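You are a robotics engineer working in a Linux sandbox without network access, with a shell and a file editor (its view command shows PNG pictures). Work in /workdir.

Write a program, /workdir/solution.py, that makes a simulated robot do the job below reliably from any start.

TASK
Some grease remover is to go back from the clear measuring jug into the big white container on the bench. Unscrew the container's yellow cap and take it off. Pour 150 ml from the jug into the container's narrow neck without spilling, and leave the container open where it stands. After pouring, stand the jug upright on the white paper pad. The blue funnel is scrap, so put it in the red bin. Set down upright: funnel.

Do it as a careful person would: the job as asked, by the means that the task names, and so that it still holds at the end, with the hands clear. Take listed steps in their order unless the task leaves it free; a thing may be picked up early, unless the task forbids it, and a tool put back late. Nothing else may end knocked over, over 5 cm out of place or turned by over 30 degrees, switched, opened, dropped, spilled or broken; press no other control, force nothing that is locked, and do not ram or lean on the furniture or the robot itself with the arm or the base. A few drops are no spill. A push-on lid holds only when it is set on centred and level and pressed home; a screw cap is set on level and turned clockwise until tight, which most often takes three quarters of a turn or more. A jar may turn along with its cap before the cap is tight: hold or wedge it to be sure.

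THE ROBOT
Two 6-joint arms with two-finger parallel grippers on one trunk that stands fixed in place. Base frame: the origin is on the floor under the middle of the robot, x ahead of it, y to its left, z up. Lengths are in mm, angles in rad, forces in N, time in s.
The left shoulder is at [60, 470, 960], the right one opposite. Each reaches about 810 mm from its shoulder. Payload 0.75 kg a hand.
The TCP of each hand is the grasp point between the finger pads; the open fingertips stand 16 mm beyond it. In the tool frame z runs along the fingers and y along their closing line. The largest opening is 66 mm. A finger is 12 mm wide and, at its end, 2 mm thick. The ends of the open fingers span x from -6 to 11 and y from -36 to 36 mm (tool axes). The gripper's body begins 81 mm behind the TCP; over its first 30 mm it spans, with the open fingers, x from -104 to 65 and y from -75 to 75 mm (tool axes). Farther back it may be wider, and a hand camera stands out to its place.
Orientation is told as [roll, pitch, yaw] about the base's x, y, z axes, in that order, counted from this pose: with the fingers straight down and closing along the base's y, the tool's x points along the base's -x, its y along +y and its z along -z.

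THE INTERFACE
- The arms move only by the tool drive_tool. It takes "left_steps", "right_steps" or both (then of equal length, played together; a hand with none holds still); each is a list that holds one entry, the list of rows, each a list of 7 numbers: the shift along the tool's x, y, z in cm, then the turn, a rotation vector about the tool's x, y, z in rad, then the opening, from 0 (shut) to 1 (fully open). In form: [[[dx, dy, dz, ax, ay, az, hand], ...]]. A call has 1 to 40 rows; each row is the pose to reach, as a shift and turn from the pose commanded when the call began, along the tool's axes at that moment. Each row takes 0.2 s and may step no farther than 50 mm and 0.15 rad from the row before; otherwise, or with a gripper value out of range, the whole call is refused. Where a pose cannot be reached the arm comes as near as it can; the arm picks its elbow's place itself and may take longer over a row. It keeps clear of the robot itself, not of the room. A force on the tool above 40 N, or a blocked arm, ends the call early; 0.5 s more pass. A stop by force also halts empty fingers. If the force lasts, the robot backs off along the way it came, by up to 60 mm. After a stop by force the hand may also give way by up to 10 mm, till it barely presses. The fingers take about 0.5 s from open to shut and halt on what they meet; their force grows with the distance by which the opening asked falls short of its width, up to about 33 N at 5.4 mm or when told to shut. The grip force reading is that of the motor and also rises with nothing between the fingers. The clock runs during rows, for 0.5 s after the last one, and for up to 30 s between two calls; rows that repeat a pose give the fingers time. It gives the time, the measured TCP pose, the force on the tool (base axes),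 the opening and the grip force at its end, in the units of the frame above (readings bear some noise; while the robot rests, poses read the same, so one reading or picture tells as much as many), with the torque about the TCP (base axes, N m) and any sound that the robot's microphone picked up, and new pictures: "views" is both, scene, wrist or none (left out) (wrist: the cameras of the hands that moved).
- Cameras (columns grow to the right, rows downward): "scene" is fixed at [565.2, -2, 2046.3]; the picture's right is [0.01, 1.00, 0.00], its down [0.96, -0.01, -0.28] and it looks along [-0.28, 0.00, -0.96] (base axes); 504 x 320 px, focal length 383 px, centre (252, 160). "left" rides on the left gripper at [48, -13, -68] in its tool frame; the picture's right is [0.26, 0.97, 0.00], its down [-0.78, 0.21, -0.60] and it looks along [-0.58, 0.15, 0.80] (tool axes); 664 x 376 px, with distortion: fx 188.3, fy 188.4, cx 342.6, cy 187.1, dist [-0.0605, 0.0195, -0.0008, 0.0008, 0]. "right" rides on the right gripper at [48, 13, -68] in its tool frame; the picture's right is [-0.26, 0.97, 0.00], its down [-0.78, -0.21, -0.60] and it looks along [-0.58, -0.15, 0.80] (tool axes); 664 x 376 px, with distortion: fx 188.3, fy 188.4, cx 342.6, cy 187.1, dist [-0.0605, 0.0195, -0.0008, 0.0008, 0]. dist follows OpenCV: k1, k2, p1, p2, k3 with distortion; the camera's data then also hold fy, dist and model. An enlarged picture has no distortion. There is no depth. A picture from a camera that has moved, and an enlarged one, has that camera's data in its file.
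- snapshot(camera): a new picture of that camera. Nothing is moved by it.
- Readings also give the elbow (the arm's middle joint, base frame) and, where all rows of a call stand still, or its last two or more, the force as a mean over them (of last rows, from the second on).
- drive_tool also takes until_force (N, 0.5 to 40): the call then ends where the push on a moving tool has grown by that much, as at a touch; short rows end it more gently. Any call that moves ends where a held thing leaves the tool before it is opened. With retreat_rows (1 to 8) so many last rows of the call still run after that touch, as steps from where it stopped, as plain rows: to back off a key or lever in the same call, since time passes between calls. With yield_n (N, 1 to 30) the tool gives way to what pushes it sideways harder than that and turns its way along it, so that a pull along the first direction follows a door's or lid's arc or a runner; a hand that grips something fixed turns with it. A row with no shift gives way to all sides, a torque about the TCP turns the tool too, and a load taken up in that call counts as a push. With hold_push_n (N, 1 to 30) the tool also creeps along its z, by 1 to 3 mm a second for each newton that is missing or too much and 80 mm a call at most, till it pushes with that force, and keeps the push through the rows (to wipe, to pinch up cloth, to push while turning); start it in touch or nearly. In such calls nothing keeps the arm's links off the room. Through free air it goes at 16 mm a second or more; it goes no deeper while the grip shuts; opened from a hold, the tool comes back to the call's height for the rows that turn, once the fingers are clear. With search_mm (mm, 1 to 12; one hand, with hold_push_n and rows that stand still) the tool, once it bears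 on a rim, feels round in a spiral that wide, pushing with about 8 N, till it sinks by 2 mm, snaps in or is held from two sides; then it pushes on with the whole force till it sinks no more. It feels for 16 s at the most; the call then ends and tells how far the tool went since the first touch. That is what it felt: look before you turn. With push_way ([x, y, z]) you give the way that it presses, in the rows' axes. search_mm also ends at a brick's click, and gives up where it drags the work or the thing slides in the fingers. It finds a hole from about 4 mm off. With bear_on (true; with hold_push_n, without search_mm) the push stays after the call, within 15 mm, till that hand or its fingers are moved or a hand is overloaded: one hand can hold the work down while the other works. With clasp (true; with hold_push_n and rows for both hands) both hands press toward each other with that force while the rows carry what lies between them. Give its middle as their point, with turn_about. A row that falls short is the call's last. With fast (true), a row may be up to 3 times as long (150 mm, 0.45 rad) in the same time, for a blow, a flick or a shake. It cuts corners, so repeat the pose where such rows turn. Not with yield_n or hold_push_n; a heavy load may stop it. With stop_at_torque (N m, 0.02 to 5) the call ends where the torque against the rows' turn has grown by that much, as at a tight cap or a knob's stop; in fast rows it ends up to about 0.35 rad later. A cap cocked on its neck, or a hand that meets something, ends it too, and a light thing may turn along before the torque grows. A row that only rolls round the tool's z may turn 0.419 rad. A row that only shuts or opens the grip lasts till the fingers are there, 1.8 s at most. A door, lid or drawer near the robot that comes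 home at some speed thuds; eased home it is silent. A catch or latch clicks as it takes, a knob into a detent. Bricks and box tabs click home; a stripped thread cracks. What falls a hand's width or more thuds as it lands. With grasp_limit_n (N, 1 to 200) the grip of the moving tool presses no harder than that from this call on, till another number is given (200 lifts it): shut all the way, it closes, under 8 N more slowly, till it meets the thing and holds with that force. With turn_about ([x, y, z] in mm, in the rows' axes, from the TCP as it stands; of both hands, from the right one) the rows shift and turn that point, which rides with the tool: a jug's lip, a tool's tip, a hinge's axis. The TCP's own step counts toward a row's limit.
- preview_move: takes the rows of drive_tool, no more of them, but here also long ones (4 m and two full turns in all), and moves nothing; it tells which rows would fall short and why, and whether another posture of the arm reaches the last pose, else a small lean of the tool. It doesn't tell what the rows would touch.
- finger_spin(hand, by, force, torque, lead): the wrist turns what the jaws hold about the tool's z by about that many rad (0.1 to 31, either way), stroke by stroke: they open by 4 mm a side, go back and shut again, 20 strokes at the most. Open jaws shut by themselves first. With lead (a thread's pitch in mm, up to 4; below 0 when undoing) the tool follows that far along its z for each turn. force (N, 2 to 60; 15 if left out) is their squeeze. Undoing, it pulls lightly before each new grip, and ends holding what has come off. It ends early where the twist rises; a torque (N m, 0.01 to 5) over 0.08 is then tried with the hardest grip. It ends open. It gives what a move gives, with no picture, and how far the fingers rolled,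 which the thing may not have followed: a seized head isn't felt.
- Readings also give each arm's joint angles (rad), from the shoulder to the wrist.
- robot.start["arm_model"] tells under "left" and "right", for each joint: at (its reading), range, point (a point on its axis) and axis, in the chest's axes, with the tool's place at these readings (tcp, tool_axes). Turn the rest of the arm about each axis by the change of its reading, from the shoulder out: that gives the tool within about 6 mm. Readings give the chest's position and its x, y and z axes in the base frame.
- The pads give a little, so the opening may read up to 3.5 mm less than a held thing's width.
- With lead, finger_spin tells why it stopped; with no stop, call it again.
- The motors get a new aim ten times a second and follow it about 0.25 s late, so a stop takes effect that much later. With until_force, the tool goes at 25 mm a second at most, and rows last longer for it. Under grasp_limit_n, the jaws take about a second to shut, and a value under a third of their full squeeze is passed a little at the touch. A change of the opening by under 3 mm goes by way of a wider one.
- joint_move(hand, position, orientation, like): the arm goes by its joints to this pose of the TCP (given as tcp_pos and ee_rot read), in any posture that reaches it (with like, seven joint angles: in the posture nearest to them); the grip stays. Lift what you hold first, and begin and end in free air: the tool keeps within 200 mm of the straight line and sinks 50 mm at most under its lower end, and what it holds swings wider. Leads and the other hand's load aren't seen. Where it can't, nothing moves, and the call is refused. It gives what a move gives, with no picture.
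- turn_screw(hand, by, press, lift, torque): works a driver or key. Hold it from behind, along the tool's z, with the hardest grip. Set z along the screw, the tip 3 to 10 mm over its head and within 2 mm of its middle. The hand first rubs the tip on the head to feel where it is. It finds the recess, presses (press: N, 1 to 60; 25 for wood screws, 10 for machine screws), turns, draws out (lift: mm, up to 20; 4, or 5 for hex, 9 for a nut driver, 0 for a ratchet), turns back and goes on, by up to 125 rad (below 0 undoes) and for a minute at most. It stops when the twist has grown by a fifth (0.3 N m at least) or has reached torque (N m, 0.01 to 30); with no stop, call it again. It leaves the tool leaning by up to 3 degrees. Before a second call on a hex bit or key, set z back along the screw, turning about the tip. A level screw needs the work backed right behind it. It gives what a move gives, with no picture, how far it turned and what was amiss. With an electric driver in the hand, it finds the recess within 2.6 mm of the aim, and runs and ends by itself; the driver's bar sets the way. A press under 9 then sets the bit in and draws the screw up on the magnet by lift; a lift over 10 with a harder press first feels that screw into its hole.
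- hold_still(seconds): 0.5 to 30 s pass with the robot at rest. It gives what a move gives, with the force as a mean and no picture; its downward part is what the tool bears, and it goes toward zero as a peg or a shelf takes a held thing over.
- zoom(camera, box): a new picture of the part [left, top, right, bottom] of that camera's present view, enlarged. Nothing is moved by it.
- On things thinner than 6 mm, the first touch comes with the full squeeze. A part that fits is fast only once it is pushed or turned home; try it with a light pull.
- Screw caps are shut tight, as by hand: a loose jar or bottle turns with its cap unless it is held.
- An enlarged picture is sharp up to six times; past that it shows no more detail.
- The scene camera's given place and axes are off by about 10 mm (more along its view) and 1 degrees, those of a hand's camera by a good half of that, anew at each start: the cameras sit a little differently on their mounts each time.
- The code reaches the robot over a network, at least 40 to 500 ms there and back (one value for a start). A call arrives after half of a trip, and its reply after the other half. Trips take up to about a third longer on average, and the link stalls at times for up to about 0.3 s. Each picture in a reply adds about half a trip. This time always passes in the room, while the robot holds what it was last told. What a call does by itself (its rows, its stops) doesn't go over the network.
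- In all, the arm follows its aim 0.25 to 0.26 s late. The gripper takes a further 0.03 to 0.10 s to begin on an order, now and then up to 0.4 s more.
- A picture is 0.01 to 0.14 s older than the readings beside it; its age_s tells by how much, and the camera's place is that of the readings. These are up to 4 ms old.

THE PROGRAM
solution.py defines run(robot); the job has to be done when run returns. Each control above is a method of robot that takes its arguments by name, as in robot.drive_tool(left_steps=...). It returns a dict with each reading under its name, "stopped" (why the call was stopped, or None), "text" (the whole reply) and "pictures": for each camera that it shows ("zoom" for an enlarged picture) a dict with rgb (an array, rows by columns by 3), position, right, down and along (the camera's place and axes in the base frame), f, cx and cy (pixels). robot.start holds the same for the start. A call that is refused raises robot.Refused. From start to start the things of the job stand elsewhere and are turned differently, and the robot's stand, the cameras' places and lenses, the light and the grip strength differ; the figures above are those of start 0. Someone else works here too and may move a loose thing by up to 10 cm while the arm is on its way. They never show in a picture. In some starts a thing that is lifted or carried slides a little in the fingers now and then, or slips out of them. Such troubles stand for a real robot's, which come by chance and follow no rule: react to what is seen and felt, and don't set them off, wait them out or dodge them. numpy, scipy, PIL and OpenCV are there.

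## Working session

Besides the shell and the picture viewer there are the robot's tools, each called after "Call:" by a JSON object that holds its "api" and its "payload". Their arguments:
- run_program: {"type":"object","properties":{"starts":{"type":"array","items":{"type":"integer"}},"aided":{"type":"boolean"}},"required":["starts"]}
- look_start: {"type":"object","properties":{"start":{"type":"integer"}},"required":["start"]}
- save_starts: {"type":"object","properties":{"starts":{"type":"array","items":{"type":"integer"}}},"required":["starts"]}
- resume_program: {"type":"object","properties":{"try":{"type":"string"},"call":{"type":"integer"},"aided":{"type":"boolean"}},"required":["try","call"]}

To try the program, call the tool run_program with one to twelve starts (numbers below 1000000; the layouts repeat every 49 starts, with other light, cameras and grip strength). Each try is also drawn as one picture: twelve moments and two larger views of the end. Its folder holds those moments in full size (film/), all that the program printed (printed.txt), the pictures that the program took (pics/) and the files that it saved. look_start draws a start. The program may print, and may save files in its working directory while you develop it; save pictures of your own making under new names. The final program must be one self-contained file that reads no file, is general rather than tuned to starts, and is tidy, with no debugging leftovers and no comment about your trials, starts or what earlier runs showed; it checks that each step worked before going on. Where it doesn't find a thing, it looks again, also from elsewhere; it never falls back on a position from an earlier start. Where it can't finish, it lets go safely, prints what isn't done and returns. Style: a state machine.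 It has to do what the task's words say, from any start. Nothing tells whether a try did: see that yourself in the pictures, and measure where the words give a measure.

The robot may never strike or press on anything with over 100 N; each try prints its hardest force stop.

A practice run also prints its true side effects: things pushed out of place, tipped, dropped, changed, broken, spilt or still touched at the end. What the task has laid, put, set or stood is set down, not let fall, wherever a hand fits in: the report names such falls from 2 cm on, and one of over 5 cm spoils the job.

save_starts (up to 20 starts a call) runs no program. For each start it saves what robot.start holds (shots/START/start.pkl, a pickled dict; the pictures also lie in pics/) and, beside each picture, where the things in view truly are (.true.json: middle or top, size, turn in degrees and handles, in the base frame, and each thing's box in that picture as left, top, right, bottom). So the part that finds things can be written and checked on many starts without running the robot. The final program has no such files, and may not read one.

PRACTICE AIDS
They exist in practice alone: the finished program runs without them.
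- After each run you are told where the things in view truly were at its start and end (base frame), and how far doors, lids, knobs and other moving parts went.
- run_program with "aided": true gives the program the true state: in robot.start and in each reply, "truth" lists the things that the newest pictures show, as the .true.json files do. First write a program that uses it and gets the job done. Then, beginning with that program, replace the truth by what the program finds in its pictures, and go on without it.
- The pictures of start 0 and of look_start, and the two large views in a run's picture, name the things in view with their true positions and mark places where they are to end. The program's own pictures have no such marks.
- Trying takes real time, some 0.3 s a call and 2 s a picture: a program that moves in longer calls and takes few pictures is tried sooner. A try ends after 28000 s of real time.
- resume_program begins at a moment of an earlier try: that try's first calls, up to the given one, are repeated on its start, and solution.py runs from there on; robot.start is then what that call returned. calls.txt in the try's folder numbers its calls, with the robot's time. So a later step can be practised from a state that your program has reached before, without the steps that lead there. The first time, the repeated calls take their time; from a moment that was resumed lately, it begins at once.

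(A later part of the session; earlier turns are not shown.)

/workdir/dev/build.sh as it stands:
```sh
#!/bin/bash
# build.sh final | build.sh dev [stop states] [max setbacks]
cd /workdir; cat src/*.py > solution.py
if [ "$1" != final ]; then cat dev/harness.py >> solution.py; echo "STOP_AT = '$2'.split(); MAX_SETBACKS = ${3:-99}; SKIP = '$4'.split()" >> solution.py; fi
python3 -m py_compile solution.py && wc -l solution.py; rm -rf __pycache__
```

```bash
cd /workdir; cat src/j_job.py
```

```text
# ---------------------------------------------------------------- the state machine

TASKS = {"open": "the cap is not off the container", "pour": f"{AMOUNT:.0f} ml are not poured",
         "stand": "the jug is not on the pad", "scrap": "the funnel is not upright in the bin"}
WIDTHS = {"container": (17, 29), "cap": (41, 51), "jug": (4, 14), "bow": (15, 25), "funnel": (2, 18)}
EMPTY = 0.5
OVERVIEWS = [("right", (330, -330, 1250), (450, -250, BENCH)), ("left", (330, 330, 1250), (450, 200, BENCH))]
UNSCREWED, THREAD_RISE = 5.1, 0.6
SHORTFALL = 8.0
STEEP_BIASES = (8.0, 10.0, 15.0)  # the level reads some ml too low in a steeply tilted jug; each top-up allows for more
ATTEMPTS = 5


class Job:
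    """Each state is a method that does one step, checks it and names the next state."""

    def __init__(self, robot):
        self.room = Room()
        self.link = Link(robot, self.room)
        self.arms = {side: Arm(self.link, side) for side in OTHER}
        self.eyes = Eyes(self.link)
        self.done, self.failures, self.task = set(), dict.fromkeys([*TASKS, None], 0), "open"
        self.holder = self.turner = None
        self.origins = {}
        self.turned, self.poured, self.full = 0.0, 0.0, None

    # ------------------------------------------------------------ shared steps

    def need(self, *names):
        for name in names:
            if name not in self.room.poses():
                raise Setback(f"the {name} was not found")

    def park(self, side):
        """Takes an arm out of the way. An empty hand first opens and draws back from whatever it is at."""
        arm = self.arms[side]
        if arm.load:
            arm.set_out(waiting_places(self.room, side), "hold the load aside")
            return
        if np.abs(arm.q - PARK).max() < 0.1:
            return
        if arm.opening == 0:
            arm.grip(min(1.0, (arm.width + 24) / 66))
        if self.room.gaps(side, arm.q[None], arm.opening).min() < 12:
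            ways = (trace(side, line(arm.pose, shifted(backed(arm.pose, back), UP * up)), arm.q)
                    for back, up in ((65, 0), (55, 25), (35, 45), (0, 50)))
            ways = [Q for Q in ways if Q is not None and np.abs(np.diff(Q, axis=0)).max() < 1]
            if ways:
                arm.follow(max(ways, key=lambda Q: np.minimum(self.room.gaps(side, Q, arm.opening).min(1), 10).mean()), STEADY)
        arm.travel(PARK)

    def seek(self, name, *shapes):
        """Looks for a thing from above, then with the hands' cameras. Gives the shape in which it shows."""
        known = self.room.things.get(name)
        for camera, eye, target in [("scene", None, None)] + OVERVIEWS:
            if camera != "scene":
                if self.arms[camera].load:
                    continue
                self.arms[camera].travel(ik(camera, gaze(camera, np.array(eye, float), np.array(target), 0))[0])
            found = self.eyes.find(camera, shapes, known)
            if camera != "scene":
                self.park(camera)
            if found:
                self.room.things[name] = found[1]
                return found[0]
        self.room.things.pop(name, None)
        return None

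    def close_in(self, plan, name, opening, look, vantage=None, sure=0.25):
        """Goes to a grasp once a sure look agrees with the one before; look(guess, reach) gives the score and the thing's pose.

        The hand looks from where the plan begins, then from just behind the grasp or from the vantage, a pose in the thing's frame.
        """
        arm, guess = self.arms[plan.side], self.room.things[name]
        arm.travel(plan.path[0], opening)
        score, T = look(guess, 18.0)
        if score > 0.35 and apart(guess @ plan.grip, T @ plan.grip) > 22:
            arm.move(shifted(arm.pose, (T @ plan.grip - guess @ plan.grip)[:3, 3]))
            score, T = look(T, 10.0)
        for reach in (9.0, 7.0, 7.0, 7.0) if score > 0.35 else ():
            if vantage is None:
                arm.move(backed(T @ plan.grip, 75))
                arm.settle(backed(T @ plan.grip, 45))
            else:
                arm.move(T @ vantage)
            guess, (score, T) = T, look(T, reach)
            if score < 0.22:
                break
            if score > sure and apart(guess @ plan.grip, T @ plan.grip) < 12:
                arm.settle(backed(T @ plan.grip, 45))
                arm.settle(T @ plan.grip)
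                return T
        raise Setback(f"the {name} is not where it was")

    def clasp(self, arm, part):
        arm.grip(0.0)
        self.check_grip(arm, part)

    def check_grip(self, arm, part):
        if not WIDTHS[part][0] < arm.width < WIDTHS[part][1]:
            raise Setback(f"the {arm.side} hand does not have the {part}")

    def check_load(self, arm):
        if arm.width < EMPTY:
            raise Setback(f"the {arm.side} hand has lost the {arm.load.name}")

    def pick_up(self, arm, load, T, height):
        """Lifts the thing that stands at T."""
        del self.room.things[load.name]
        arm.load, self.origins[load.name] = load, T
        arm.move(shifted(T @ load.grip, UP * height), pace=GENTLE, free=False)
        self.check_load(arm)

    def let_go(self, arm, opening):
        name, at = arm.load.name, self.room.poses()[arm.load.name]
        self.room.things[name], arm.load = pose([*at[:2, 3], BENCH], rotz(yaw_of(at))), None
        arm.grip(opening)

    def see_load_over(self, arm, under, T):
        """Looks from above at the thing under the load and at the load, which is thought to be at T.

        Corrects how the load is thought to lie in the hand, and gives where it is.
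        """
        name, place = arm.load.name, self.room.things[under]
        self.check_load(arm)
        score, seen_place = self.eyes.examine("scene", under, place, yaws=(0,))
        if score < 0.85 * LOOKS[under].good or apart(seen_place, place) > 15 or twist(seen_place, place) > 0.12:
            raise Setback(f"the {under} is not where it was")
        for by in np.vstack([np.zeros(3), ring(35, 0, 5)]):
            score, seen = self.eyes.examine("scene", name, shifted(T, by), yaws=(0,))
            if score > 0.85 * LOOKS[name].good:
                at = pose(seen[:3, 3] + place[:3, 3] - seen_place[:3, 3], self.room.poses()[name][:3, :3])
                arm.load = arm.load._replace(grip=inverse(at) @ arm.pose)
                return at
        raise Setback(f"the {name} does not show over the {under}")

    # ------------------------------------------------------------ states

    def survey(self):
        """Parks the arms, the empty one first, finds all things anew and sees what is done."""
        for side in sorted(OTHER, key=lambda side: bool(self.room.loads[side])):
            self.park(side)
        self.eyes.look_over()
        held = {load.name for load in self.room.loads.values() if load}
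        is_open = self.seek("container", "container", "open container") == "open container"
        self.done = {"open"} if is_open and "cap" not in held else set()
        for name in ("jug", "pad", "funnel", "bin") + ("cap",) * ("open" in self.done):
            if name not in held:
                self.seek(name, name)
        if self.poured > AMOUNT - SHORTFALL:
            self.done.add("pour")
        for task, name, under, half_sizes in (("stand", "jug", "pad", (35, 18)), ("scrap", "funnel", "bin", (30, 75))):
            if {name, under} <= set(self.room.things):
                at = carry(inverse(self.room.things[under]), self.room.things[name][:3, 3])
                self.done |= {task} if np.all(np.abs(at[:2]) < half_sizes) else set()
        return "choose"

    def choose(self):
        """The next state, by what the hands hold and by what is still to do."""
        open_tasks = [task for task in TASKS if task not in self.done and self.failures[task] < ATTEMPTS]
        if "open" not in self.done:
            open_tasks = [task for task in open_tasks if task not in ("pour", "stand")]
        held = next((load.name for load in self.room.loads.values() if load), None)
        task = next(iter(open_tasks), None)
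        if task != self.task:
            self.task, self.room.whim = task, 0.0
        if held:
            return {("cap", "open"): "lay_cap", ("jug", "pour"): "pour", ("jug", "stand"): "stand_jug",
                    ("funnel", "scrap"): "bin_funnel"}.get((held, self.task), "put_back")
        return {"open": "hold_container", "pour": "take_jug", "stand": "take_jug", "scrap": "take_funnel", None: "end"}[self.task]

    def hold_container(self):
        self.need("container")
        plan = plan_opening(self.room)
        self.holder, self.turner = self.arms[plan.side], self.arms[OTHER[plan.side]]
        self.close_in(plan, "container", BAR_OPENING,
                      lambda T, reach: self.eyes.refine(plan.side, "container's end", T, np.array([50.0, 0, 215]), 100, reach))
        self.clasp(self.holder, "container")
        return "unscrew_cap"

    def unscrew_cap(self):
        """Turns the cap stroke by stroke.

        The arm's readings are off by another amount at each end of a stroke; a stroke in the air measures this drift.
        """
        arm = self.turner
        plan = best(strokes(self.room, arm.side), "turn the cap")
        R = (self.room.things["container"] @ plan.grip)[:3, :3]
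        cap = carry(self.room.things["container"], UP * CAP_SEAT)
        arm.travel(plan.path[0], 1.0)

        def look(reach):
            score, T = self.eyes.refine(arm.side, "cap", pose(cap), UP * 11, 45 + reach, reach)
            if score < 0.5:
                raise Setback("the cap is not where it was")
            return carry(T, UP * 11) - UP * 11

        cap = look(14.0)
        air = stroke_poses(hovering(pose(cap + UP * CAP_GRIP, R)), cap, plan.extra)
        arm.settle(air[0])
        arm.follow(arm.path(air), TURNING)
        at_end = look(14.0)
        arm.follow(arm.path(air[::-1]))
        cap = look(6.0)
        drift = at_end - cap
        for _ in np.arange(0, 2 * UNSCREWED, plan.extra):
            grasp = pose(cap + UP * CAP_GRIP, R)
            arm.settle(grasp)
            self.clasp(arm, "cap")
            self.check_grip(self.holder, "container")
            arc = stroke_poses(grasp, cap, plan.extra)
            arc = [shifted(T, t * (drift + UP * THREAD_RISE * plan.extra)) for T, t in zip(arc, np.linspace(0, 1, len(arc)))]
            arm.follow(arm.path(arc), TURNING, free=False)
            self.check_grip(arm, "cap")
            self.turned += plan.extra
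            if self.turned >= UNSCREWED and self.lift_cap(arm, arc[-1]):
                arm.load = Load("cap", shifted(grasp, -cap), 1.2)
                self.origins["cap"] = arc[-1] @ inverse(arm.load.grip)
                return "release_container"
            arm.grip(1.0)
            arm.follow(arm.path(arc[::-1]), free=False)
            cap = look(6.0)
        raise Setback("the cap does not come off")

    def lift_cap(self, arm, T):
        """Pulls lightly, then a little more; a cap that is free comes along."""
        before = arm.pose[2, 3]
        for height in (18, 25, 32):
            arm.move(shifted(T, UP * height), pace=GENTLE, free=False)
            if arm.pose[2, 3] - before > 9:
                arm.move(shifted(T, UP * 32), shifted(backed(T, 15), UP * 40), pace=GENTLE, free=False)
                self.check_grip(arm, "cap")
                return True
        arm.move(shifted(T, UP * 5), pace=GENTLE, free=False)
        return False

    def release_container(self):
        self.park(self.holder.side)
        return "lay_cap"

    def lay_cap(self):
        arm = self.turner
        plan = arm.set_out(cap_places(self.room, arm.side, self.eyes.bare), "lay the cap down")
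        self.check_load(arm)
        arm.lower(fk(arm.side, plan.path[-1]), -3.0)
        self.let_go(arm, 0.9)
        return "survey"

    def take_jug(self):
        self.need("container", "jug", "pad")
        grasps = ranked(handle_grasps(self.room))
        plans = ranked(jug_jobs(self.room)) if self.task == "pour" else grasps
        if not plans or (grasps[0].cost > 6 and ranked(jug_turns(self.room))):
            return "swivel_jug"
        arm, readings = self.arms["right"], []

        def look(T, reach):
            score, T, ml = self.eyes.gauge(T, reach)
            readings.append((score, ml))
            self.room.ml = max(readings)[1]
            return score, T

        J = self.close_in(plans[0], "jug", HANDLE_OPENING, look, JUG_NEAR_LOOK, sure=0.42)
        self.clasp(arm, "jug")
        self.pick_up(arm, Load("jug", sagged(plans[0].grip), JUG_CARRY_TILT), J, 60)
        return "choose"

    def swivel_jug(self):
        """Turns the standing jug by its handle till the handle is easy to take."""
        plan, arm = best(jug_turns(self.room), "take the jug"), self.arms["right"]
        J = self.close_in(plan, "jug", BOW_OPENING,
                          lambda T, reach: self.eyes.refine("right", "jug", T, np.array([20.0, 0, 125]), 85 + reach, reach),
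                          overlooking(plan.grip, 175))
        self.clasp(arm, "bow")
        arm.follow(arm.path(stroke_poses(fk("right", arm.goal), carry(J, UP * 131), plan.extra)), STEADY, free=False)
        self.room.things["jug"] = self.room.things["jug"] @ pose([0, 0, 0], rotz(plan.extra))
        self.failures[self.task] += 0.5
        return "survey"

    def pour(self):
        self.need("container")
        arm = self.arms["right"]
        plan = best(pours(self.room, arm.load, arm.q), "pour")
        azimuth, lookout = plan.extra
        self.arms["left"].travel(lookout)
        pour = Pour(self.eyes, arm, self.arms["left"], azimuth, self.room.ml)
        arm.travel(plan.path[0])
        self.check_load(arm)
        try:
            pour.see_neck()
            pour.see_jug(WIDE, WIDE)
            pour.measure()
            self.full = self.full or pour.ml
            for bias in STEEP_BIASES:
                if self.full - pour.ml < AMOUNT - SHORTFALL:
                    pour.dispense(self.full - AMOUNT - bias)
                    pour.measure()
        finally:
            self.room.ml, self.poured = pour.ml, (self.full or pour.ml) - pour.ml
            arm.load = arm.load._replace(grip=pose(arm.load.grip[:3, 3], pour.grip[:3, :3]))
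        if self.poured < AMOUNT - SHORTFALL:
            raise Setback("too little has been poured")
        self.done.add("pour")
        self.park("left")
        return "choose"

    def stand_jug(self):
        self.need("pad")
        arm = self.arms["right"]
        plan = arm.set_out(jug_places(self.room, arm.load, arm.q), "stand the jug on the pad")
        arm.settle(shifted(plan.extra @ arm.load.grip, UP * 50))
        self.see_load_over(arm, "pad", self.room.poses()["jug"])
        for allowed in (9, 12, 15):
            arm.lower(plan.extra @ arm.load.grip)
            if apart(self.see_load_over(arm, "pad", plan.extra), plan.extra) < allowed:
                break
            arm.move(shifted(arm.pose, UP * 35), pace=GENTLE, free=False)
        else:
            raise Setback("the jug does not come down on the middle of the pad")
        self.let_go(arm, HANDLE_OPENING)
        arm.move(backed(arm.pose, 60))
        self.failures["stand"] += 1
        return "survey"

    def take_funnel(self):
        self.need("funnel", "bin")
        plan, arm = best(funnel_jobs(self.room), "take the funnel"), self.arms["left"]
        F = self.close_in(plan, "funnel", SPOUT_OPENING, lambda T, reach: self.eyes.refine("left", "funnel", T, UP * 45, 90, reach))
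        self.clasp(arm, "funnel")
        self.pick_up(arm, Load("funnel", plan.grip, 0.8), F, 40)
        return "choose"

    def bin_funnel(self):
        self.need("bin")
        arm = self.arms["left"]
        plan = arm.set_out(funnel_places(self.room, arm.load, arm.q), "put the funnel in the bin")
        self.see_load_over(arm, "bin", self.room.poses()["funnel"])
        for F in plan.extra[:3]:
            for _ in range(4):
                arm.settle(F @ arm.load.grip)
                miss = self.see_load_over(arm, "bin", self.room.poses()["funnel"])[:3, 3] - F[:3, 3]
                if np.all(np.abs(miss @ self.room.things["bin"][:3, :2]) < (4, 9)):
                    break
            else:
                raise Setback("the funnel does not come to rest over the bin")
        arm.move(*(F @ arm.load.grip for F in plan.extra[3:5]), pace=GENTLE)
        arm.lower(plan.extra[-1] @ arm.load.grip)
        self.let_go(arm, 0.4)
        arm.move(shifted(backed(arm.pose, 30), UP * 20))
        self.failures["scrap"] += 1
        return "survey"

    def put_back(self):
        """Sets a load down where it was taken from."""
        arm = next(arm for arm in self.arms.values() if arm.load)
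        T = self.origins[arm.load.name] @ arm.load.grip
        paths = traces(arm.side, line(shifted(T, UP * 60), T))
        arm.set_out((Plan(np.abs(Q[0] - arm.q).max(), arm.side, T, Q) for Q in paths), "put the load back")
        arm.lower(T)
        self.let_go(arm, min(1.0, (arm.width + 24) / 66))
        return "survey"

    def recover(self, trouble):
        """Counts a setback and forgets a load that has left the hand."""
        print(f"Setback: {trouble}")
        self.failures[self.task] += 1
        self.room.whim = min(self.room.whim + 1.5, 4.0)
        for arm in self.arms.values():
            if arm.load and arm.width < EMPTY:
                self.let_go(arm, 0.5)
        return "survey" if self.failures[self.task] < 2 * ATTEMPTS else "end"

    def report(self):
        for task, complaint in TASKS.items():
            if task not in self.done:
                print(f"Not done: {complaint}")
        for side, load in self.room.loads.items():
            if load:
                print(f"Not done: the {side} hand found no safe place for the {load.name} and keeps it")
        print(f"Poured {self.poured:.0f} ml")


def run(robot):
    job = Job(robot)
    state = "survey"
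    for _ in range(150):
        try:
            state = getattr(job, state)()
        except (Setback, ValueError) as trouble:
            state = job.recover(trouble)
        if state == "end":
            break
    job.report()
```

```bash
cd /workdir; dev/build.sh final; python3 - <<'E'
import ast,re,collections
s=open('solution.py').read()
t=ast.parse(s)
names=collections.Counter(re.findall(r'[A-Za-z_][A-Za-z_0-9]*',s))
for n in ast.walk(t):
    if isinstance(n,(ast.FunctionDef,ast.ClassDef)) and names[n.name]<2: print('unused def',n.name)
    if isinstance(n,ast.Name) and isinstance(n.ctx,ast.Store) and names[n.id]<2: print('unused',n.id)
    if isinstance(n,ast.Attribute) and isinstance(n.ctx,ast.Store) and names[n.attr]<2: print('unused attr',n.attr)
print(max(len(l) for l in s.splitlines()))
for w in ('truth','open(','pickle','imwrite','sleep','debug','print('): print(w,s.count(w))
E
cp solution.py dev/final_v1.py
```

```text
1936 solution.py
137
truth 0
open( 0
pickle 0
imwrite 0
sleep 0
debug 0
print( 4
```

Call:
{"api": "run_program", "payload": {"starts": [39,40,41,42,43,44,45,46,47,48], "aided": false}}

```text
start 39: the program ran to its end; ended at 524 s after 270 calls; force stops 0; side effects: none; picture: runs/045_start39/film.png
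truly, at the start (base frame, mm): grease remover container middle [291.0, 0.0, 941.0], turned 90.0 degrees; measuring jug middle [325.0, -278.0, 872.0], turned -55.0 degrees; inspection pad middle [449.0, -488.0, 804.0], turned 138.0 degrees; funnel middle [306.0, 253.0, 862.0], turned -84.0 degrees; reject bin top [446.0, -40.0, 804.0], turned 0.0 degrees; steel ring middle [607.0, 440.0, 893.0], turned -20.0 degrees; air valve middle [592.0, -500.0, 860.0], turned to 0.0 degrees (shut 0.0, open 90.0)
truly, at the end (base frame, mm): grease remover container middle [295.0, -2.0, 941.0], turned 91.0 degrees; measuring jug middle [457.0, -496.0, 881.0], turned -75.0 degrees; inspection pad middle [449.0, -488.0, 804.0], turned 138.0 degrees; funnel middle [445.0, -9.0, 866.0], turned -60.0 degrees; reject bin top [446.0, -40.0, 804.0], turned 0.0 degrees; lid middle [293.0, -394.0, 811.0], turned 13.0 degrees
truly, parts that move: air valve turns from 0 (shut) to 90 (open) degrees: 0 at the start, 0 to 0 on the way, 0 at the end; height gauge lever turns from 0 (shut) to 60 (open) degrees: -0 at the start, -0 to -0 on the way, -0 at the end; gauge platen slides from 0 (shut) to 55 (open) mm: -0 at the start, -0 to -0 on the way, -0 at the end; height gauge zero button slides from 0 (shut) to 4 (open) mm: -0 at the start, -0 to -0 on the way, -0 at the end; tool drawer slides from 0 (shut) to 360 (open) mm: 0 at the start, 0 to 0 on the way, 0 at the end; belt speed dial turns from 0 (shut) to 120 (open) degrees: 60 at the start, 60 to 60 on the way, 60 at the end; emergency stop button slides from 0 (shut) to 8 (open) mm: 0 at the start, 0 to 0 on the way, 0 at the end; reset button slides from 0 (shut) to 4 (open) mm: -0 at the start, -0 to -0 on the way, -0 at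 the end
Poured 143 ml

start 40: the program ran to its end; ended at 482 s after 255 calls; force stops 0; side effects: none; picture: runs/045_start40/film.png
truly, at the start (base frame, mm): grease remover container middle [309.0, -50.0, 941.0], turned -161.0 degrees; measuring jug middle [304.0, -301.0, 872.0], turned -3.0 degrees; inspection pad middle [437.0, -460.0, 804.0], turned 8.0 degrees; funnel middle [345.0, 262.0, 862.0], turned 23.0 degrees; reject bin top [505.0, -26.0, 804.0], turned 0.0 degrees; steel ring middle [607.0, 490.0, 893.0], turned -20.0 degrees; air valve middle [592.0, -450.0, 860.0], turned to 0.0 degrees (shut 0.0, open 90.0); lid middle [309.0, -50.0, 1075.0], turned -161.0 degrees
truly, at the end (base frame, mm): grease remover container middle [310.0, -48.0, 941.0], turned -158.0 degrees; measuring jug middle [442.0, -479.0, 881.0], turned -81.0 degrees; inspection pad middle [437.0, -460.0, 804.0], turned 8.0 degrees; funnel middle [512.0, -16.0, 866.0], turned -58.0 degrees; reject bin top [505.0, -26.0, 804.0], turned 0.0 degrees
truly, parts that move: air valve turns from 0 (shut) to 90 (open) degrees: 0 at the start, 0 to 0 on the way, 0 at the end; tool drawer slides from 0 (shut) to 360 (open) mm: 0 at the start, 0 to 0 on the way, 0 at the end; height gauge lever turns from 0 (shut) to 60 (open) degrees: -0 at the start, -0 to -0 on the way, -0 at the end; gauge platen slides from 0 (shut) to 55 (open) mm: -0 at the start, -0 to -0 on the way, -0 at the end; gauge start button slides from 0 (shut) to 4 (open) mm: -0 at the start, -0 to -0 on the way, -0 at the end; emergency stop button slides from 0 (shut) to 8 (open) mm: 0 at the start, 0 to 0 on the way, 0 at the end; belt speed dial turns from 0 (shut) to 120 (open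) degrees: 60 at the start, 60 to 60 on the way, 60 at the end; main switch turns from 0 (shut) to 90 (open) degrees: 90 at the start, 90 to 90 on the way, 90 at the end
Poured 156 ml

start 41: the program ran to its end; ended at 836 s after 402 calls; force stops 0; side effects: none; picture: runs/045_start41/film.png
truly, at the start (base frame, mm): grease remover container middle [325.0, 160.0, 941.0], turned 76.0 degrees; measuring jug middle [312.0, -156.0, 872.0], turned -130.0 degrees; inspection pad middle [504.0, -193.0, 804.0], turned -67.0 degrees; funnel middle [545.0, 272.0, 862.0], turned -96.0 degrees; reject bin top [505.0, 29.0, 804.0], turned 0.0 degrees; lid middle [325.0, 160.0, 1075.0], turned 76.0 degrees; steel ring middle [607.0, 540.0, 893.0], turned -20.0 degrees; air valve middle [592.0, -400.0, 860.0], turned to 0.0 degrees (shut 0.0, open 90.0)
truly, at the end (base frame, mm): grease remover container middle [325.0, 158.0, 941.0], turned 78.0 degrees; measuring jug middle [502.0, -196.0, 881.0], turned -67.0 degrees; inspection pad middle [504.0, -193.0, 804.0], turned -67.0 degrees; funnel middle [499.0, 47.0, 866.0], turned -122.0 degrees
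truly, parts that move: air valve turns from 0 (shut) to 90 (open) degrees: 0 at the start, 0 to 0 on the way, 0 at the end; height gauge lever turns from 0 (shut) to 60 (open) degrees: -0 at the start, -0 to -0 on the way, -0 at the end; gauge platen slides from 0 (shut) to 55 (open) mm: -0 at the start, -0 to -0 on the way, -0 at the end; height gauge zero button slides from 0 (shut) to 4 (open) mm: -0 at the start, -0 to -0 on the way, -0 at the end; tool drawer slides from 0 (shut) to 360 (open) mm: 0 at the start, 0 to 0 on the way, 0 at the end; gauge start button slides from 0 (shut) to 4 (open) mm: -0 at the start, -0 to -0 on the way, -0 at the end; mastering button slides from 0 (shut) to 4 (open) mm: -0 at the start, -0 to -0 on the way, -0 at the end; emergency stop button slides from 0 (shut) to 8 (open) mm: 0 at the start, 0 to 0 on the way, 0 at the end
Not done: 150 ml are not poured
Poured 0 ml

start 42: the program ran to its end; ended at 557 s after 266 calls; force stops 0; side effects: none; picture: runs/045_start42/film.png
truly, at the start (base frame, mm): grease remover container middle [318.0, 16.0, 941.0], turned -81.0 degrees; measuring jug middle [434.0, -281.0, 872.0], turned 2.0 degrees; inspection pad middle [444.0, -462.0, 804.0], turned 107.0 degrees; funnel middle [404.0, 271.0, 862.0], turned -67.0 degrees; reject bin top [505.0, -12.0, 804.0], turned 0.0 degrees; steel ring middle [607.0, 440.0, 893.0], turned -20.0 degrees; air valve middle [592.0, -500.0, 860.0], turned to 0.0 degrees (shut 0.0, open 90.0)
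truly, at the end (base frame, mm): grease remover container middle [305.0, 13.0, 941.0], turned -70.0 degrees; measuring jug middle [445.0, -480.0, 881.0], turned -89.0 degrees; inspection pad middle [444.0, -462.0, 804.0], turned 107.0 degrees; funnel middle [509.0, 28.0, 866.0], turned -60.0 degrees; reject bin top [505.0, -12.0, 804.0], turned 0.0 degrees; lid middle [342.0, 408.0, 811.0], turned -115.0 degrees
truly, parts that move: air valve turns from 0 (shut) to 90 (open) degrees: 0 at the start, 0 to 0 on the way, 0 at the end; height gauge lever turns from 0 (shut) to 60 (open) degrees: -0 at the start, -0 to -0 on the way, -0 at the end; belt speed dial turns from 0 (shut) to 120 (open) degrees: 60 at the start, 60 to 60 on the way, 60 at the end; emergency stop button slides from 0 (shut) to 8 (open) mm: 0 at the start, 0 to 0 on the way, 0 at the end; gauge platen slides from 0 (shut) to 55 (open) mm: -0 at the start, -0 to -0 on the way, -0 at the end; tool drawer slides from 0 (shut) to 360 (open) mm: 0 at the start, 0 to 0 on the way, 0 at the end; reset button slides from 0 (shut) to 4 (open) mm: -0 at the start, -0 to -0 on the way, -0 at the end; mastering button slides from 0 (shut) to 4 (open) mm: -0 at the start, -0 to -0 on the way, -0 at the end
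Poured 152 ml

start 43: the program ran to its end; ended at 448 s after 269 calls; force stops 0; side effects: none; picture: runs/045_start43/film.png
truly, at the start (base frame, mm): grease remover container middle [337.0, -78.0, 941.0], turned 96.0 degrees; measuring jug middle [387.0, -308.0, 872.0], turned 95.0 degrees; inspection pad middle [549.0, -366.0, 804.0], turned 119.0 degrees; funnel middle [409.0, 188.0, 862.0], turned -12.0 degrees; reject bin top [523.0, -40.0, 804.0], turned 0.0 degrees; lid middle [337.0, -78.0, 1075.0], turned 96.0 degrees; steel ring middle [657.0, 440.0, 893.0], turned -20.0 degrees
truly, at the end (base frame, mm): grease remover container middle [337.0, -80.0, 941.0], turned 95.0 degrees; measuring jug middle [553.0, -379.0, 881.0], turned -86.0 degrees; inspection pad middle [549.0, -366.0, 804.0], turned 118.0 degrees; funnel middle [526.0, -9.0, 866.0], turned -77.0 degrees; reject bin top [523.0, -40.0, 804.0], turned 0.0 degrees
truly, parts that move: height gauge lever turns from 0 (shut) to 60 (open) degrees: -0 at the start, -0 to -0 on the way, -0 at the end; gauge platen slides from 0 (shut) to 55 (open) mm: -0 at the start, -0 to -0 on the way, -0 at the end; tool drawer slides from 0 (shut) to 360 (open) mm: 0 at the start, 0 to 0 on the way, 0 at the end; mastering button slides from 0 (shut) to 4 (open) mm: -0 at the start, -0 to -0 on the way, -0 at the end; reset button slides from 0 (shut) to 4 (open) mm: -0 at the start, -0 to -0 on the way, -0 at the end; air valve turns from 0 (shut) to 90 (open) degrees: 0 at the start, 0 to 0 on the way, 0 at the end; belt speed dial turns from 0 (shut) to 120 (open) degrees: 60 at the start, 60 to 60 on the way, 60 at the end; emergency stop button slides from 0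 (shut) to 8 (open) mm: 0 at the start, 0 to 0 on the way, 0 at the end
Poured 149 ml

start 44: the program ran to its end; ended at 580 s after 303 calls; force stops 0; side effects: none; picture: runs/045_start44/film.png
truly, at the start (base frame, mm): grease remover container middle [281.0, 0.0, 941.0], turned 90.0 degrees; measuring jug middle [281.0, -265.0, 872.0], turned -90.0 degrees; inspection pad middle [404.0, -448.0, 804.0], turned 85.0 degrees; funnel middle [420.0, 266.0, 862.0], turned -130.0 degrees; reject bin top [436.0, -40.0, 804.0], turned 0.0 degrees; steel ring middle [607.0, 440.0, 893.0], turned -20.0 degrees; air valve middle [592.0, -500.0, 860.0], turned to 0.0 degrees (shut 0.0, open 90.0)
truly, at the end (base frame, mm): grease remover container middle [281.0, -2.0, 941.0], turned 91.0 degrees; measuring jug middle [411.0, -466.0, 881.0], turned -82.0 degrees; inspection pad middle [404.0, -448.0, 804.0], turned 85.0 degrees; funnel middle [438.0, -10.0, 866.0], turned 61.0 degrees; reject bin top [436.0, -40.0, 804.0], turned 0.0 degrees
truly, parts that move: air valve turns from 0 (shut) to 90 (open) degrees: 0 at the start, 0 to 0 on the way, 0 at the end; height gauge lever turns from 0 (shut) to 60 (open) degrees: -0 at the start, -0 to -0 on the way, -0 at the end; gauge platen slides from 0 (shut) to 55 (open) mm: -0 at the start, -0 to -0 on the way, -0 at the end; tool drawer slides from 0 (shut) to 360 (open) mm: 0 at the start, 0 to 0 on the way, 0 at the end; reset button slides from 0 (shut) to 4 (open) mm: -0 at the start, -0 to -0 on the way, -0 at the end; belt speed dial turns from 0 (shut) to 120 (open) degrees: 60 at the start, 60 to 60 on the way, 60 at the end; emergency stop button slides from 0 (shut) to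 8 (open) mm: 0 at the start, 0 to 0 on the way, 0 at the end; gauge start button slides from 0 (shut) to 4 (open) mm: -0 at the start, -0 to -0 on the way, -0 at the end
Poured 150 ml

start 45: the program ran to its end; ended at 513 s after 262 calls; force stops 0; side effects: none; picture: runs/045_start45/film.png
truly, at the start (base frame, mm): grease remover container middle [278.0, 50.0, 941.0], turned 90.0 degrees; measuring jug middle [278.0, -215.0, 872.0], turned -90.0 degrees; inspection pad middle [447.0, -330.0, 804.0], turned 54.0 degrees; funnel middle [393.0, 289.0, 862.0], turned 121.0 degrees; reject bin top [433.0, 10.0, 804.0], turned 0.0 degrees; steel ring middle [607.0, 490.0, 893.0], turned -20.0 degrees; air valve middle [592.0, -450.0, 860.0], turned to 0.0 degrees (shut 0.0, open 90.0); lid middle [278.0, 50.0, 1075.0], turned 90.0 degrees
truly, at the end (base frame, mm): grease remover container middle [283.0, 50.0, 941.0], turned 92.0 degrees; measuring jug middle [456.0, -337.0, 881.0], turned -49.0 degrees; inspection pad middle [447.0, -330.0, 804.0], turned 54.0 degrees; funnel middle [428.0, 40.0, 866.0], turned 109.0 degrees; lid middle [289.0, -392.0, 811.0], turned 19.0 degrees
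truly, parts that move: air valve turns from 0 (shut) to 90 (open) degrees: 0 at the start, 0 to 0 on the way, 0 at the end; height gauge lever turns from 0 (shut) to 60 (open) degrees: -0 at the start, -0 to -0 on the way, -0 at the end; gauge platen slides from 0 (shut) to 55 (open) mm: -0 at the start, -0 to -0 on the way, -0 at the end; height gauge zero button slides from 0 (shut) to 4 (open) mm: -0 at the start, -0 to -0 on the way, -0 at the end; tool drawer slides from 0 (shut) to 360 (open) mm: 0 at the start, 0 to 0 on the way, 0 at the end; gauge start button slides from 0 (shut) to 4 (open) mm: -0 at the start, -0 to -0 on the way, -0 at the end; mastering button slides from 0 (shut) to 4 (open) mm: -0 at the start, -0 to -0 on the way, -0 at the end; reset button slides from 0 (shut) to 4 (open) mm: -0 at the start, -0 to -0 on the way, -0 at the end
Setback: the funnel is not where it was
Poured 155 ml

start 46: the program ran to its end; ended at 610 s after 294 calls; force stops 0; side effects: none; picture: runs/045_start46/film.png
truly, at the start (base frame, mm): grease remover container middle [314.0, 50.0, 941.0], turned 90.0 degrees; measuring jug middle [290.0, -247.0, 872.0], turned 72.0 degrees; inspection pad middle [494.0, -238.0, 804.0], turned -68.0 degrees; funnel middle [470.0, 216.0, 862.0], turned -9.0 degrees; reject bin top [469.0, 10.0, 804.0], turned 0.0 degrees; steel ring middle [607.0, 490.0, 893.0], turned -20.0 degrees; air valve middle [592.0, -450.0, 860.0], turned to 0.0 degrees (shut 0.0, open 90.0); lid middle [314.0, 50.0, 1075.0], turned 90.0 degrees
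truly, at the end (base frame, mm): grease remover container middle [321.0, 50.0, 941.0], turned 96.0 degrees; measuring jug middle [491.0, -243.0, 881.0], turned -62.0 degrees; inspection pad middle [494.0, -238.0, 804.0], turned -68.0 degrees; funnel middle [472.0, 26.0, 866.0], turned -86.0 degrees; lid middle [415.0, -394.0, 811.0], turned 26.0 degrees
truly, parts that move: air valve turns from 0 (shut) to 90 (open) degrees: 0 at the start, 0 to 0 on the way, 0 at the end; height gauge lever turns from 0 (shut) to 60 (open) degrees: -0 at the start, -0 to -0 on the way, -0 at the end; gauge platen slides from 0 (shut) to 55 (open) mm: -0 at the start, -0 to -0 on the way, -0 at the end; tool drawer slides from 0 (shut) to 360 (open) mm: 0 at the start, 0 to 0 on the way, 0 at the end; emergency stop button slides from 0 (shut) to 8 (open) mm: 0 at the start, 0 to 0 on the way, 0 at the end; belt speed dial turns from 0 (shut) to 120 (open) degrees: 60 at the start, 60 to 60 on the way, 60 at the end; reset button slides from 0 (shut) to 4 (open) mm: -0 at the start, -0 to -0 on the way, -0 at the end; main switch turns from 0 (shut) to 90 (open) degrees: 90 at the start, 90 to 90 on the way, 90 at the end
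Poured 154 ml

start 47: the program ran to its end; ended at 437 s after 256 calls; force stops 0; side effects: none; picture: runs/045_start47/film.png
truly, at the start (base frame, mm): grease remover container middle [288.0, 100.0, 941.0], turned 90.0 degrees; measuring jug middle [288.0, -165.0, 872.0], turned -90.0 degrees; inspection pad middle [480.0, -191.0, 804.0], turned 13.0 degrees; funnel middle [310.0, 357.0, 862.0], turned 144.0 degrees; reject bin top [443.0, 60.0, 804.0], turned 0.0 degrees; lid middle [288.0, 100.0, 1075.0], turned 90.0 degrees; steel ring middle [607.0, 540.0, 893.0], turned -20.0 degrees; air valve middle [592.0, -400.0, 860.0], turned to 0.0 degrees (shut 0.0, open 90.0)
truly, at the end (base frame, mm): grease remover container middle [292.0, 99.0, 941.0], turned 91.0 degrees; measuring jug middle [487.0, -208.0, 881.0], turned -71.0 degrees; inspection pad middle [480.0, -191.0, 804.0], turned 13.0 degrees; funnel middle [442.0, 68.0, 866.0], turned -85.0 degrees; reject bin top [443.0, 60.0, 804.0], turned 0.0 degrees
truly, parts that move: air valve turns from 0 (shut) to 90 (open) degrees: 0 at the start, 0 to 0 on the way, 0 at the end; height gauge lever turns from 0 (shut) to 60 (open) degrees: -0 at the start, -0 to -0 on the way, -0 at the end; gauge platen slides from 0 (shut) to 55 (open) mm: -0 at the start, -0 to -0 on the way, -0 at the end; tool drawer slides from 0 (shut) to 360 (open) mm: 0 at the start, 0 to 0 on the way, 0 at the end; emergency stop button slides from 0 (shut) to 8 (open) mm: 0 at the start, 0 to 0 on the way, 0 at the end; main switch turns from 0 (shut) to 90 (open) degrees: 90 at the start, 90 to 90 on the way, 90 at the end
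Poured 162 ml

start 48: the program ran to its end; ended at 542 s after 285 calls; force stops 0; side effects: none; picture: runs/045_start48/film.png
truly, at the start (base frame, mm): grease remover container middle [305.0, 0.0, 941.0], turned 90.0 degrees; measuring jug middle [302.0, -340.0, 872.0], turned 87.0 degrees; inspection pad middle [488.0, -381.0, 804.0], turned -125.0 degrees; funnel middle [414.0, 199.0, 862.0], turned 158.0 degrees; reject bin top [460.0, -40.0, 804.0], turned 0.0 degrees; steel ring middle [607.0, 440.0, 893.0], turned -20.0 degrees; air valve middle [592.0, -500.0, 860.0], turned to 0.0 degrees (shut 0.0, open 90.0)
truly, at the end (base frame, mm): grease remover container middle [307.0, -1.0, 941.0], turned 89.0 degrees; measuring jug middle [493.0, -394.0, 881.0], turned -79.0 degrees; inspection pad middle [488.0, -381.0, 804.0], turned -125.0 degrees; funnel middle [459.0, -16.0, 866.0], turned 120.0 degrees
truly, parts that move: air valve turns from 0 (shut) to 90 (open) degrees: 0 at the start, 0 to 0 on the way, 0 at the end; height gauge lever turns from 0 (shut) to 60 (open) degrees: -0 at the start, -0 to -0 on the way, -0 at the end; gauge platen slides from 0 (shut) to 55 (open) mm: -0 at the start, -0 to -0 on the way, -0 at the end; height gauge zero button slides from 0 (shut) to 4 (open) mm: -0 at the start, -0 to -0 on the way, -0 at the end; tool drawer slides from 0 (shut) to 360 (open) mm: 0 at the start, 0 to 0 on the way, 0 at the end; mastering button slides from 0 (shut) to 4 (open) mm: -0 at the start, -0 to -0 on the way, -0 at the end; reset button slides from 0 (shut) to 4 (open) mm: -0 at the start, -0 to -0 on the way, -0 at the end; emergency stop button slides from 0 (shut) to 8 (open) mm: 0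 at the start, 0 to 0 on the way, 0 at the end
Poured 161 ml
```

```bash
cd /workdir; ls runs/045_start41; cat runs/045_start41/printed.txt; wc -l runs/045_start41/calls.txt; cut -c1-150 runs/045_start41/calls.txt | awk 'NR>90' | head -330
```

```text
calls.txt
film
film.png
pics
printed.txt
solution.py
Not done: 150 ml are not poured
Poured 0 ml
402 runs/045_start41/calls.txt
91 206.5 s zoom
92 208.7 s zoom
93 212.6 s zoom
94 213.4 s zoom
95 214.8 s zoom
96 216.3 s zoom
97 222.3 s drive_tool
98 222.5 s zoom
99 227.7 s drive_tool
100 227.9 s zoom
101 231.6 s drive_tool
102 232.5 s drive_tool
103 233.9 s drive_tool
104 234.8 s drive_tool
105 236.4 s drive_tool
106 241.0 s drive_tool
107 243.0 s drive_tool
108 244.7 s drive_tool
109 250.5 s drive_tool
110 250.8 s snapshot
111 251.2 s zoom
112 253.3 s zoom
113 255.6 s zoom
114 259.8 s zoom
115 260.6 s zoom
116 262.0 s zoom
117 263.4 s zoom
118 269.9 s drive_tool
119 270.1 s zoom
120 274.8 s drive_tool
121 275.1 s zoom
122 278.4 s drive_tool
123 279.3 s drive_tool
124 280.7 s drive_tool
125 281.7 s drive_tool
126 283.2 s drive_tool
127 286.8 s drive_tool
128 289.2 s drive_tool
129 291.0 s drive_tool
130 297.8 s drive_tool
131 298.9 s drive_tool
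132 299.1 s snapshot
133 299.5 s zoom
134 301.5 s zoom
135 303.6 s zoom
136 307.4 s zoom
137 308.1 s zoom
138 309.4 s zoom
139 310.9 s zoom
140 318.6 s drive_tool
141 319.7 s drive_tool
142 320.0 s zoom
143 324.8 s drive_tool
144 325.1 s zoom
145 328.3 s drive_tool
146 329.6 s drive_tool
147 331.4 s drive_tool
148 334.8 s drive_tool
149 336.8 s drive_tool
150 338.4 s drive_tool
151 344.1 s drive_tool
152 344.4 s snapshot
153 344.8 s zoom
154 347.1 s zoom
155 349.1 s zoom
156 352.7 s zoom
157 353.4 s zoom
158 354.7 s zoom
159 356.1 s zoom
160 362.7 s drive_tool
161 363.0 s zoom
162 367.8 s drive_tool
163 368.1 s zoom
164 371.3 s drive_tool
165 372.3 s drive_tool
166 373.7 s drive_tool
167 374.6 s drive_tool
168 376.2 s drive_tool
169 379.8 s drive_tool
170 382.2 s drive_tool
171 384.0 s drive_tool
172 390.7 s drive_tool
173 391.9 s drive_tool
174 392.2 s snapshot
175 392.5 s zoom
176 394.5 s zoom
177 396.6 s zoom
178 400.0 s zoom
179 400.7 s zoom
180 401.9 s zoom
181 403.2 s zoom
182 410.6 s drive_tool
183 411.8 s drive_tool
184 412.1 s zoom
185 416.1 s drive_tool
186 416.3 s zoom
187 419.5 s drive_tool
188 420.4 s drive_tool
189 421.9 s drive_tool
190 422.9 s drive_tool
191 424.5 s drive_tool
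192 427.9 s drive_tool
193 430.3 s drive_tool
194 431.9 s drive_tool
195 437.7 s drive_tool
196 438.0 s snapshot
197 438.4 s zoom
198 440.4 s zoom
199 442.4 s zoom
200 446.0 s zoom
201 446.7 s zoom
202 447.9 s zoom
203 449.2 s zoom
204 455.7 s drive_tool
205 455.9 s zoom
206 460.3 s drive_tool
207 460.6 s zoom
208 463.6 s drive_tool
209 464.6 s drive_tool
210 465.6 s drive_tool
211 466.9 s drive_tool
212 467.9 s drive_tool
213 469.5 s drive_tool
214 473.0 s drive_tool
215 475.4 s drive_tool
216 477.2 s drive_tool
217 484.0 s drive_tool
218 485.1 s drive_tool
219 485.4 s snapshot
220 485.7 s zoom
221 487.6 s zoom
222 489.6 s zoom
223 492.8 s zoom
224 493.4 s zoom
225 494.6 s zoom
226 495.7 s zoom
227 502.1 s drive_tool
228 502.4 s zoom
229 506.6 s drive_tool
230 506.9 s zoom
231 509.8 s drive_tool
232 511.1 s drive_tool
233 512.7 s drive_tool
234 514.9 s drive_tool
235 517.3 s drive_tool
236 519.0 s drive_tool
237 524.6 s drive_tool
238 524.9 s snapshot
239 525.2 s zoom
240 527.0 s zoom
241 528.8 s zoom
242 531.7 s zoom
243 532.3 s zoom
244 533.4 s zoom
245 534.6 s zoom
246 541.1 s drive_tool
247 541.4 s zoom
248 545.3 s drive_tool
249 545.5 s zoom
250 548.3 s drive_tool
251 549.3 s drive_tool
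252 550.3 s drive_tool
253 551.8 s drive_tool
254 553.5 s drive_tool
255 555.7 s drive_tool
256 558.1 s drive_tool
257 559.8 s drive_tool
258 565.2 s drive_tool
259 565.5 s snapshot
260 565.8 s zoom
261 567.5 s zoom
262 569.2 s zoom
263 572.0 s zoom
264 572.6 s zoom
265 573.7 s zoom
266 574.9 s zoom
267 582.3 s drive_tool
268 583.4 s drive_tool
269 583.7 s zoom
270 587.5 s drive_tool
271 587.8 s zoom
272 590.6 s drive_tool
273 591.6 s drive_tool
274 593.0 s drive_tool
275 594.6 s drive_tool
276 597.9 s drive_tool
277 600.0 s drive_tool
278 601.7 s drive_tool
279 607.4 s drive_tool
280 607.7 s snapshot
281 608.0 s zoom
282 609.7 s zoom
283 611.4 s zoom
284 614.2 s zoom
285 614.9 s zoom
286 615.9 s zoom
287 617.0 s zoom
288 623.3 s drive_tool
289 623.5 s zoom
290 627.4 s drive_tool
291 627.7 s zoom
292 630.3 s drive_tool
293 631.3 s drive_tool
294 632.6 s drive_tool
295 633.6 s drive_tool
296 635.2 s drive_tool
297 638.7 s drive_tool
298 641.3 s drive_tool
299 643.1 s drive_tool
300 649.9 s drive_tool
301 651.0 s drive_tool
302 651.3 s snapshot
303 651.7 s zoom
304 653.4 s zoom
305 655.1 s zoom
306 658.0 s zoom
307 658.7 s zoom
308 659.7 s zoom
309 660.9 s zoom
310 668.0 s drive_tool
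311 670.0 s drive_tool
312 670.2 s zoom
313 684.0 s drive_tool
314 684.3 s zoom
315 695.3 s drive_tool
316 695.5 s zoom
317 708.3 s drive_tool
318 709.5 s drive_tool
319 710.5 s drive_tool
320 711.9 s drive_tool
321 713.5 s drive_tool
322 715.8 s drive_tool
323 719.5 s drive_tool
324 720.6 s drive_tool
325 721.6 s drive_tool
326 721.9 s zoom
327 722.4 s zoom
328 725.2 s drive_tool
329 726.4 s drive_tool
330 727.4 s drive_tool
331 728.4 s drive_tool
332 729.3 s drive_tool
333 730.4 s drive_tool
334 731.4 s drive_tool
335 732.4 s drive_tool
336 733.3 s drive_tool
337 734.3 s drive_tool
338 735.2 s drive_tool
339 736.2 s drive_tool
340 737.1 s drive_tool
341 738.1 s drive_tool
342 739.5 s drive_tool
343 739.7 s zoom
344 740.2 s zoom
345 744.4 s drive_tool
346 745.9 s drive_tool
347 752.1 s drive_tool
348 752.4 s snapshot
349 752.7 s zoom
350 754.9 s zoom
351 757.2 s zoom
352 760.8 s zoom
353 761.5 s zoom
354 762.8 s zoom
355 764.1 s zoom
356 774.5 s drive_tool
357 774.7 s zoom
358 777.4 s drive_tool
359 778.6 s drive_tool
360 779.5 s drive_tool
361 779.8 s zoom
362 781.8 s drive_tool
363 783.4 s drive_tool
364 785.3 s drive_tool
365 790.3 s drive_tool
366 790.5 s zoom
367 791.5 s zoom
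368 792.9 s drive_tool
369 793.1 s zoom
370 794.1 s zoom
371 795.7 s drive_tool
372 796.0 s zoom
373 796.9 s zoom
374 798.5 s drive_tool
375 798.8 s zoom
376 799.9 s zoom
377 802.2 s drive_tool
378 803.8 s drive_tool
379 804.9 s drive_tool
380 805.9 s drive_tool
381 806.8 s drive_tool
382 807.8 s drive_tool
383 808.8 s drive_tool
384 809.7 s drive_tool
385 810.7 s drive_tool
386 811.6 s drive_tool
387 812.6 s drive_tool
388 813.6 s drive_tool
389 814.5 s drive_tool
390 815.7 s drive_tool
391 817.2 s drive_tool
392 818.6 s drive_tool
393 820.2 s drive_tool
394 826.4 s drive_tool
395 826.6 s snapshot
396 827.0 s zoom
397 828.7 s zoom
398 830.4 s zoom
399 833.3 s zoom
400 833.9 s zoom
401 835.0 s zoom
402 836.1 s zoom
```

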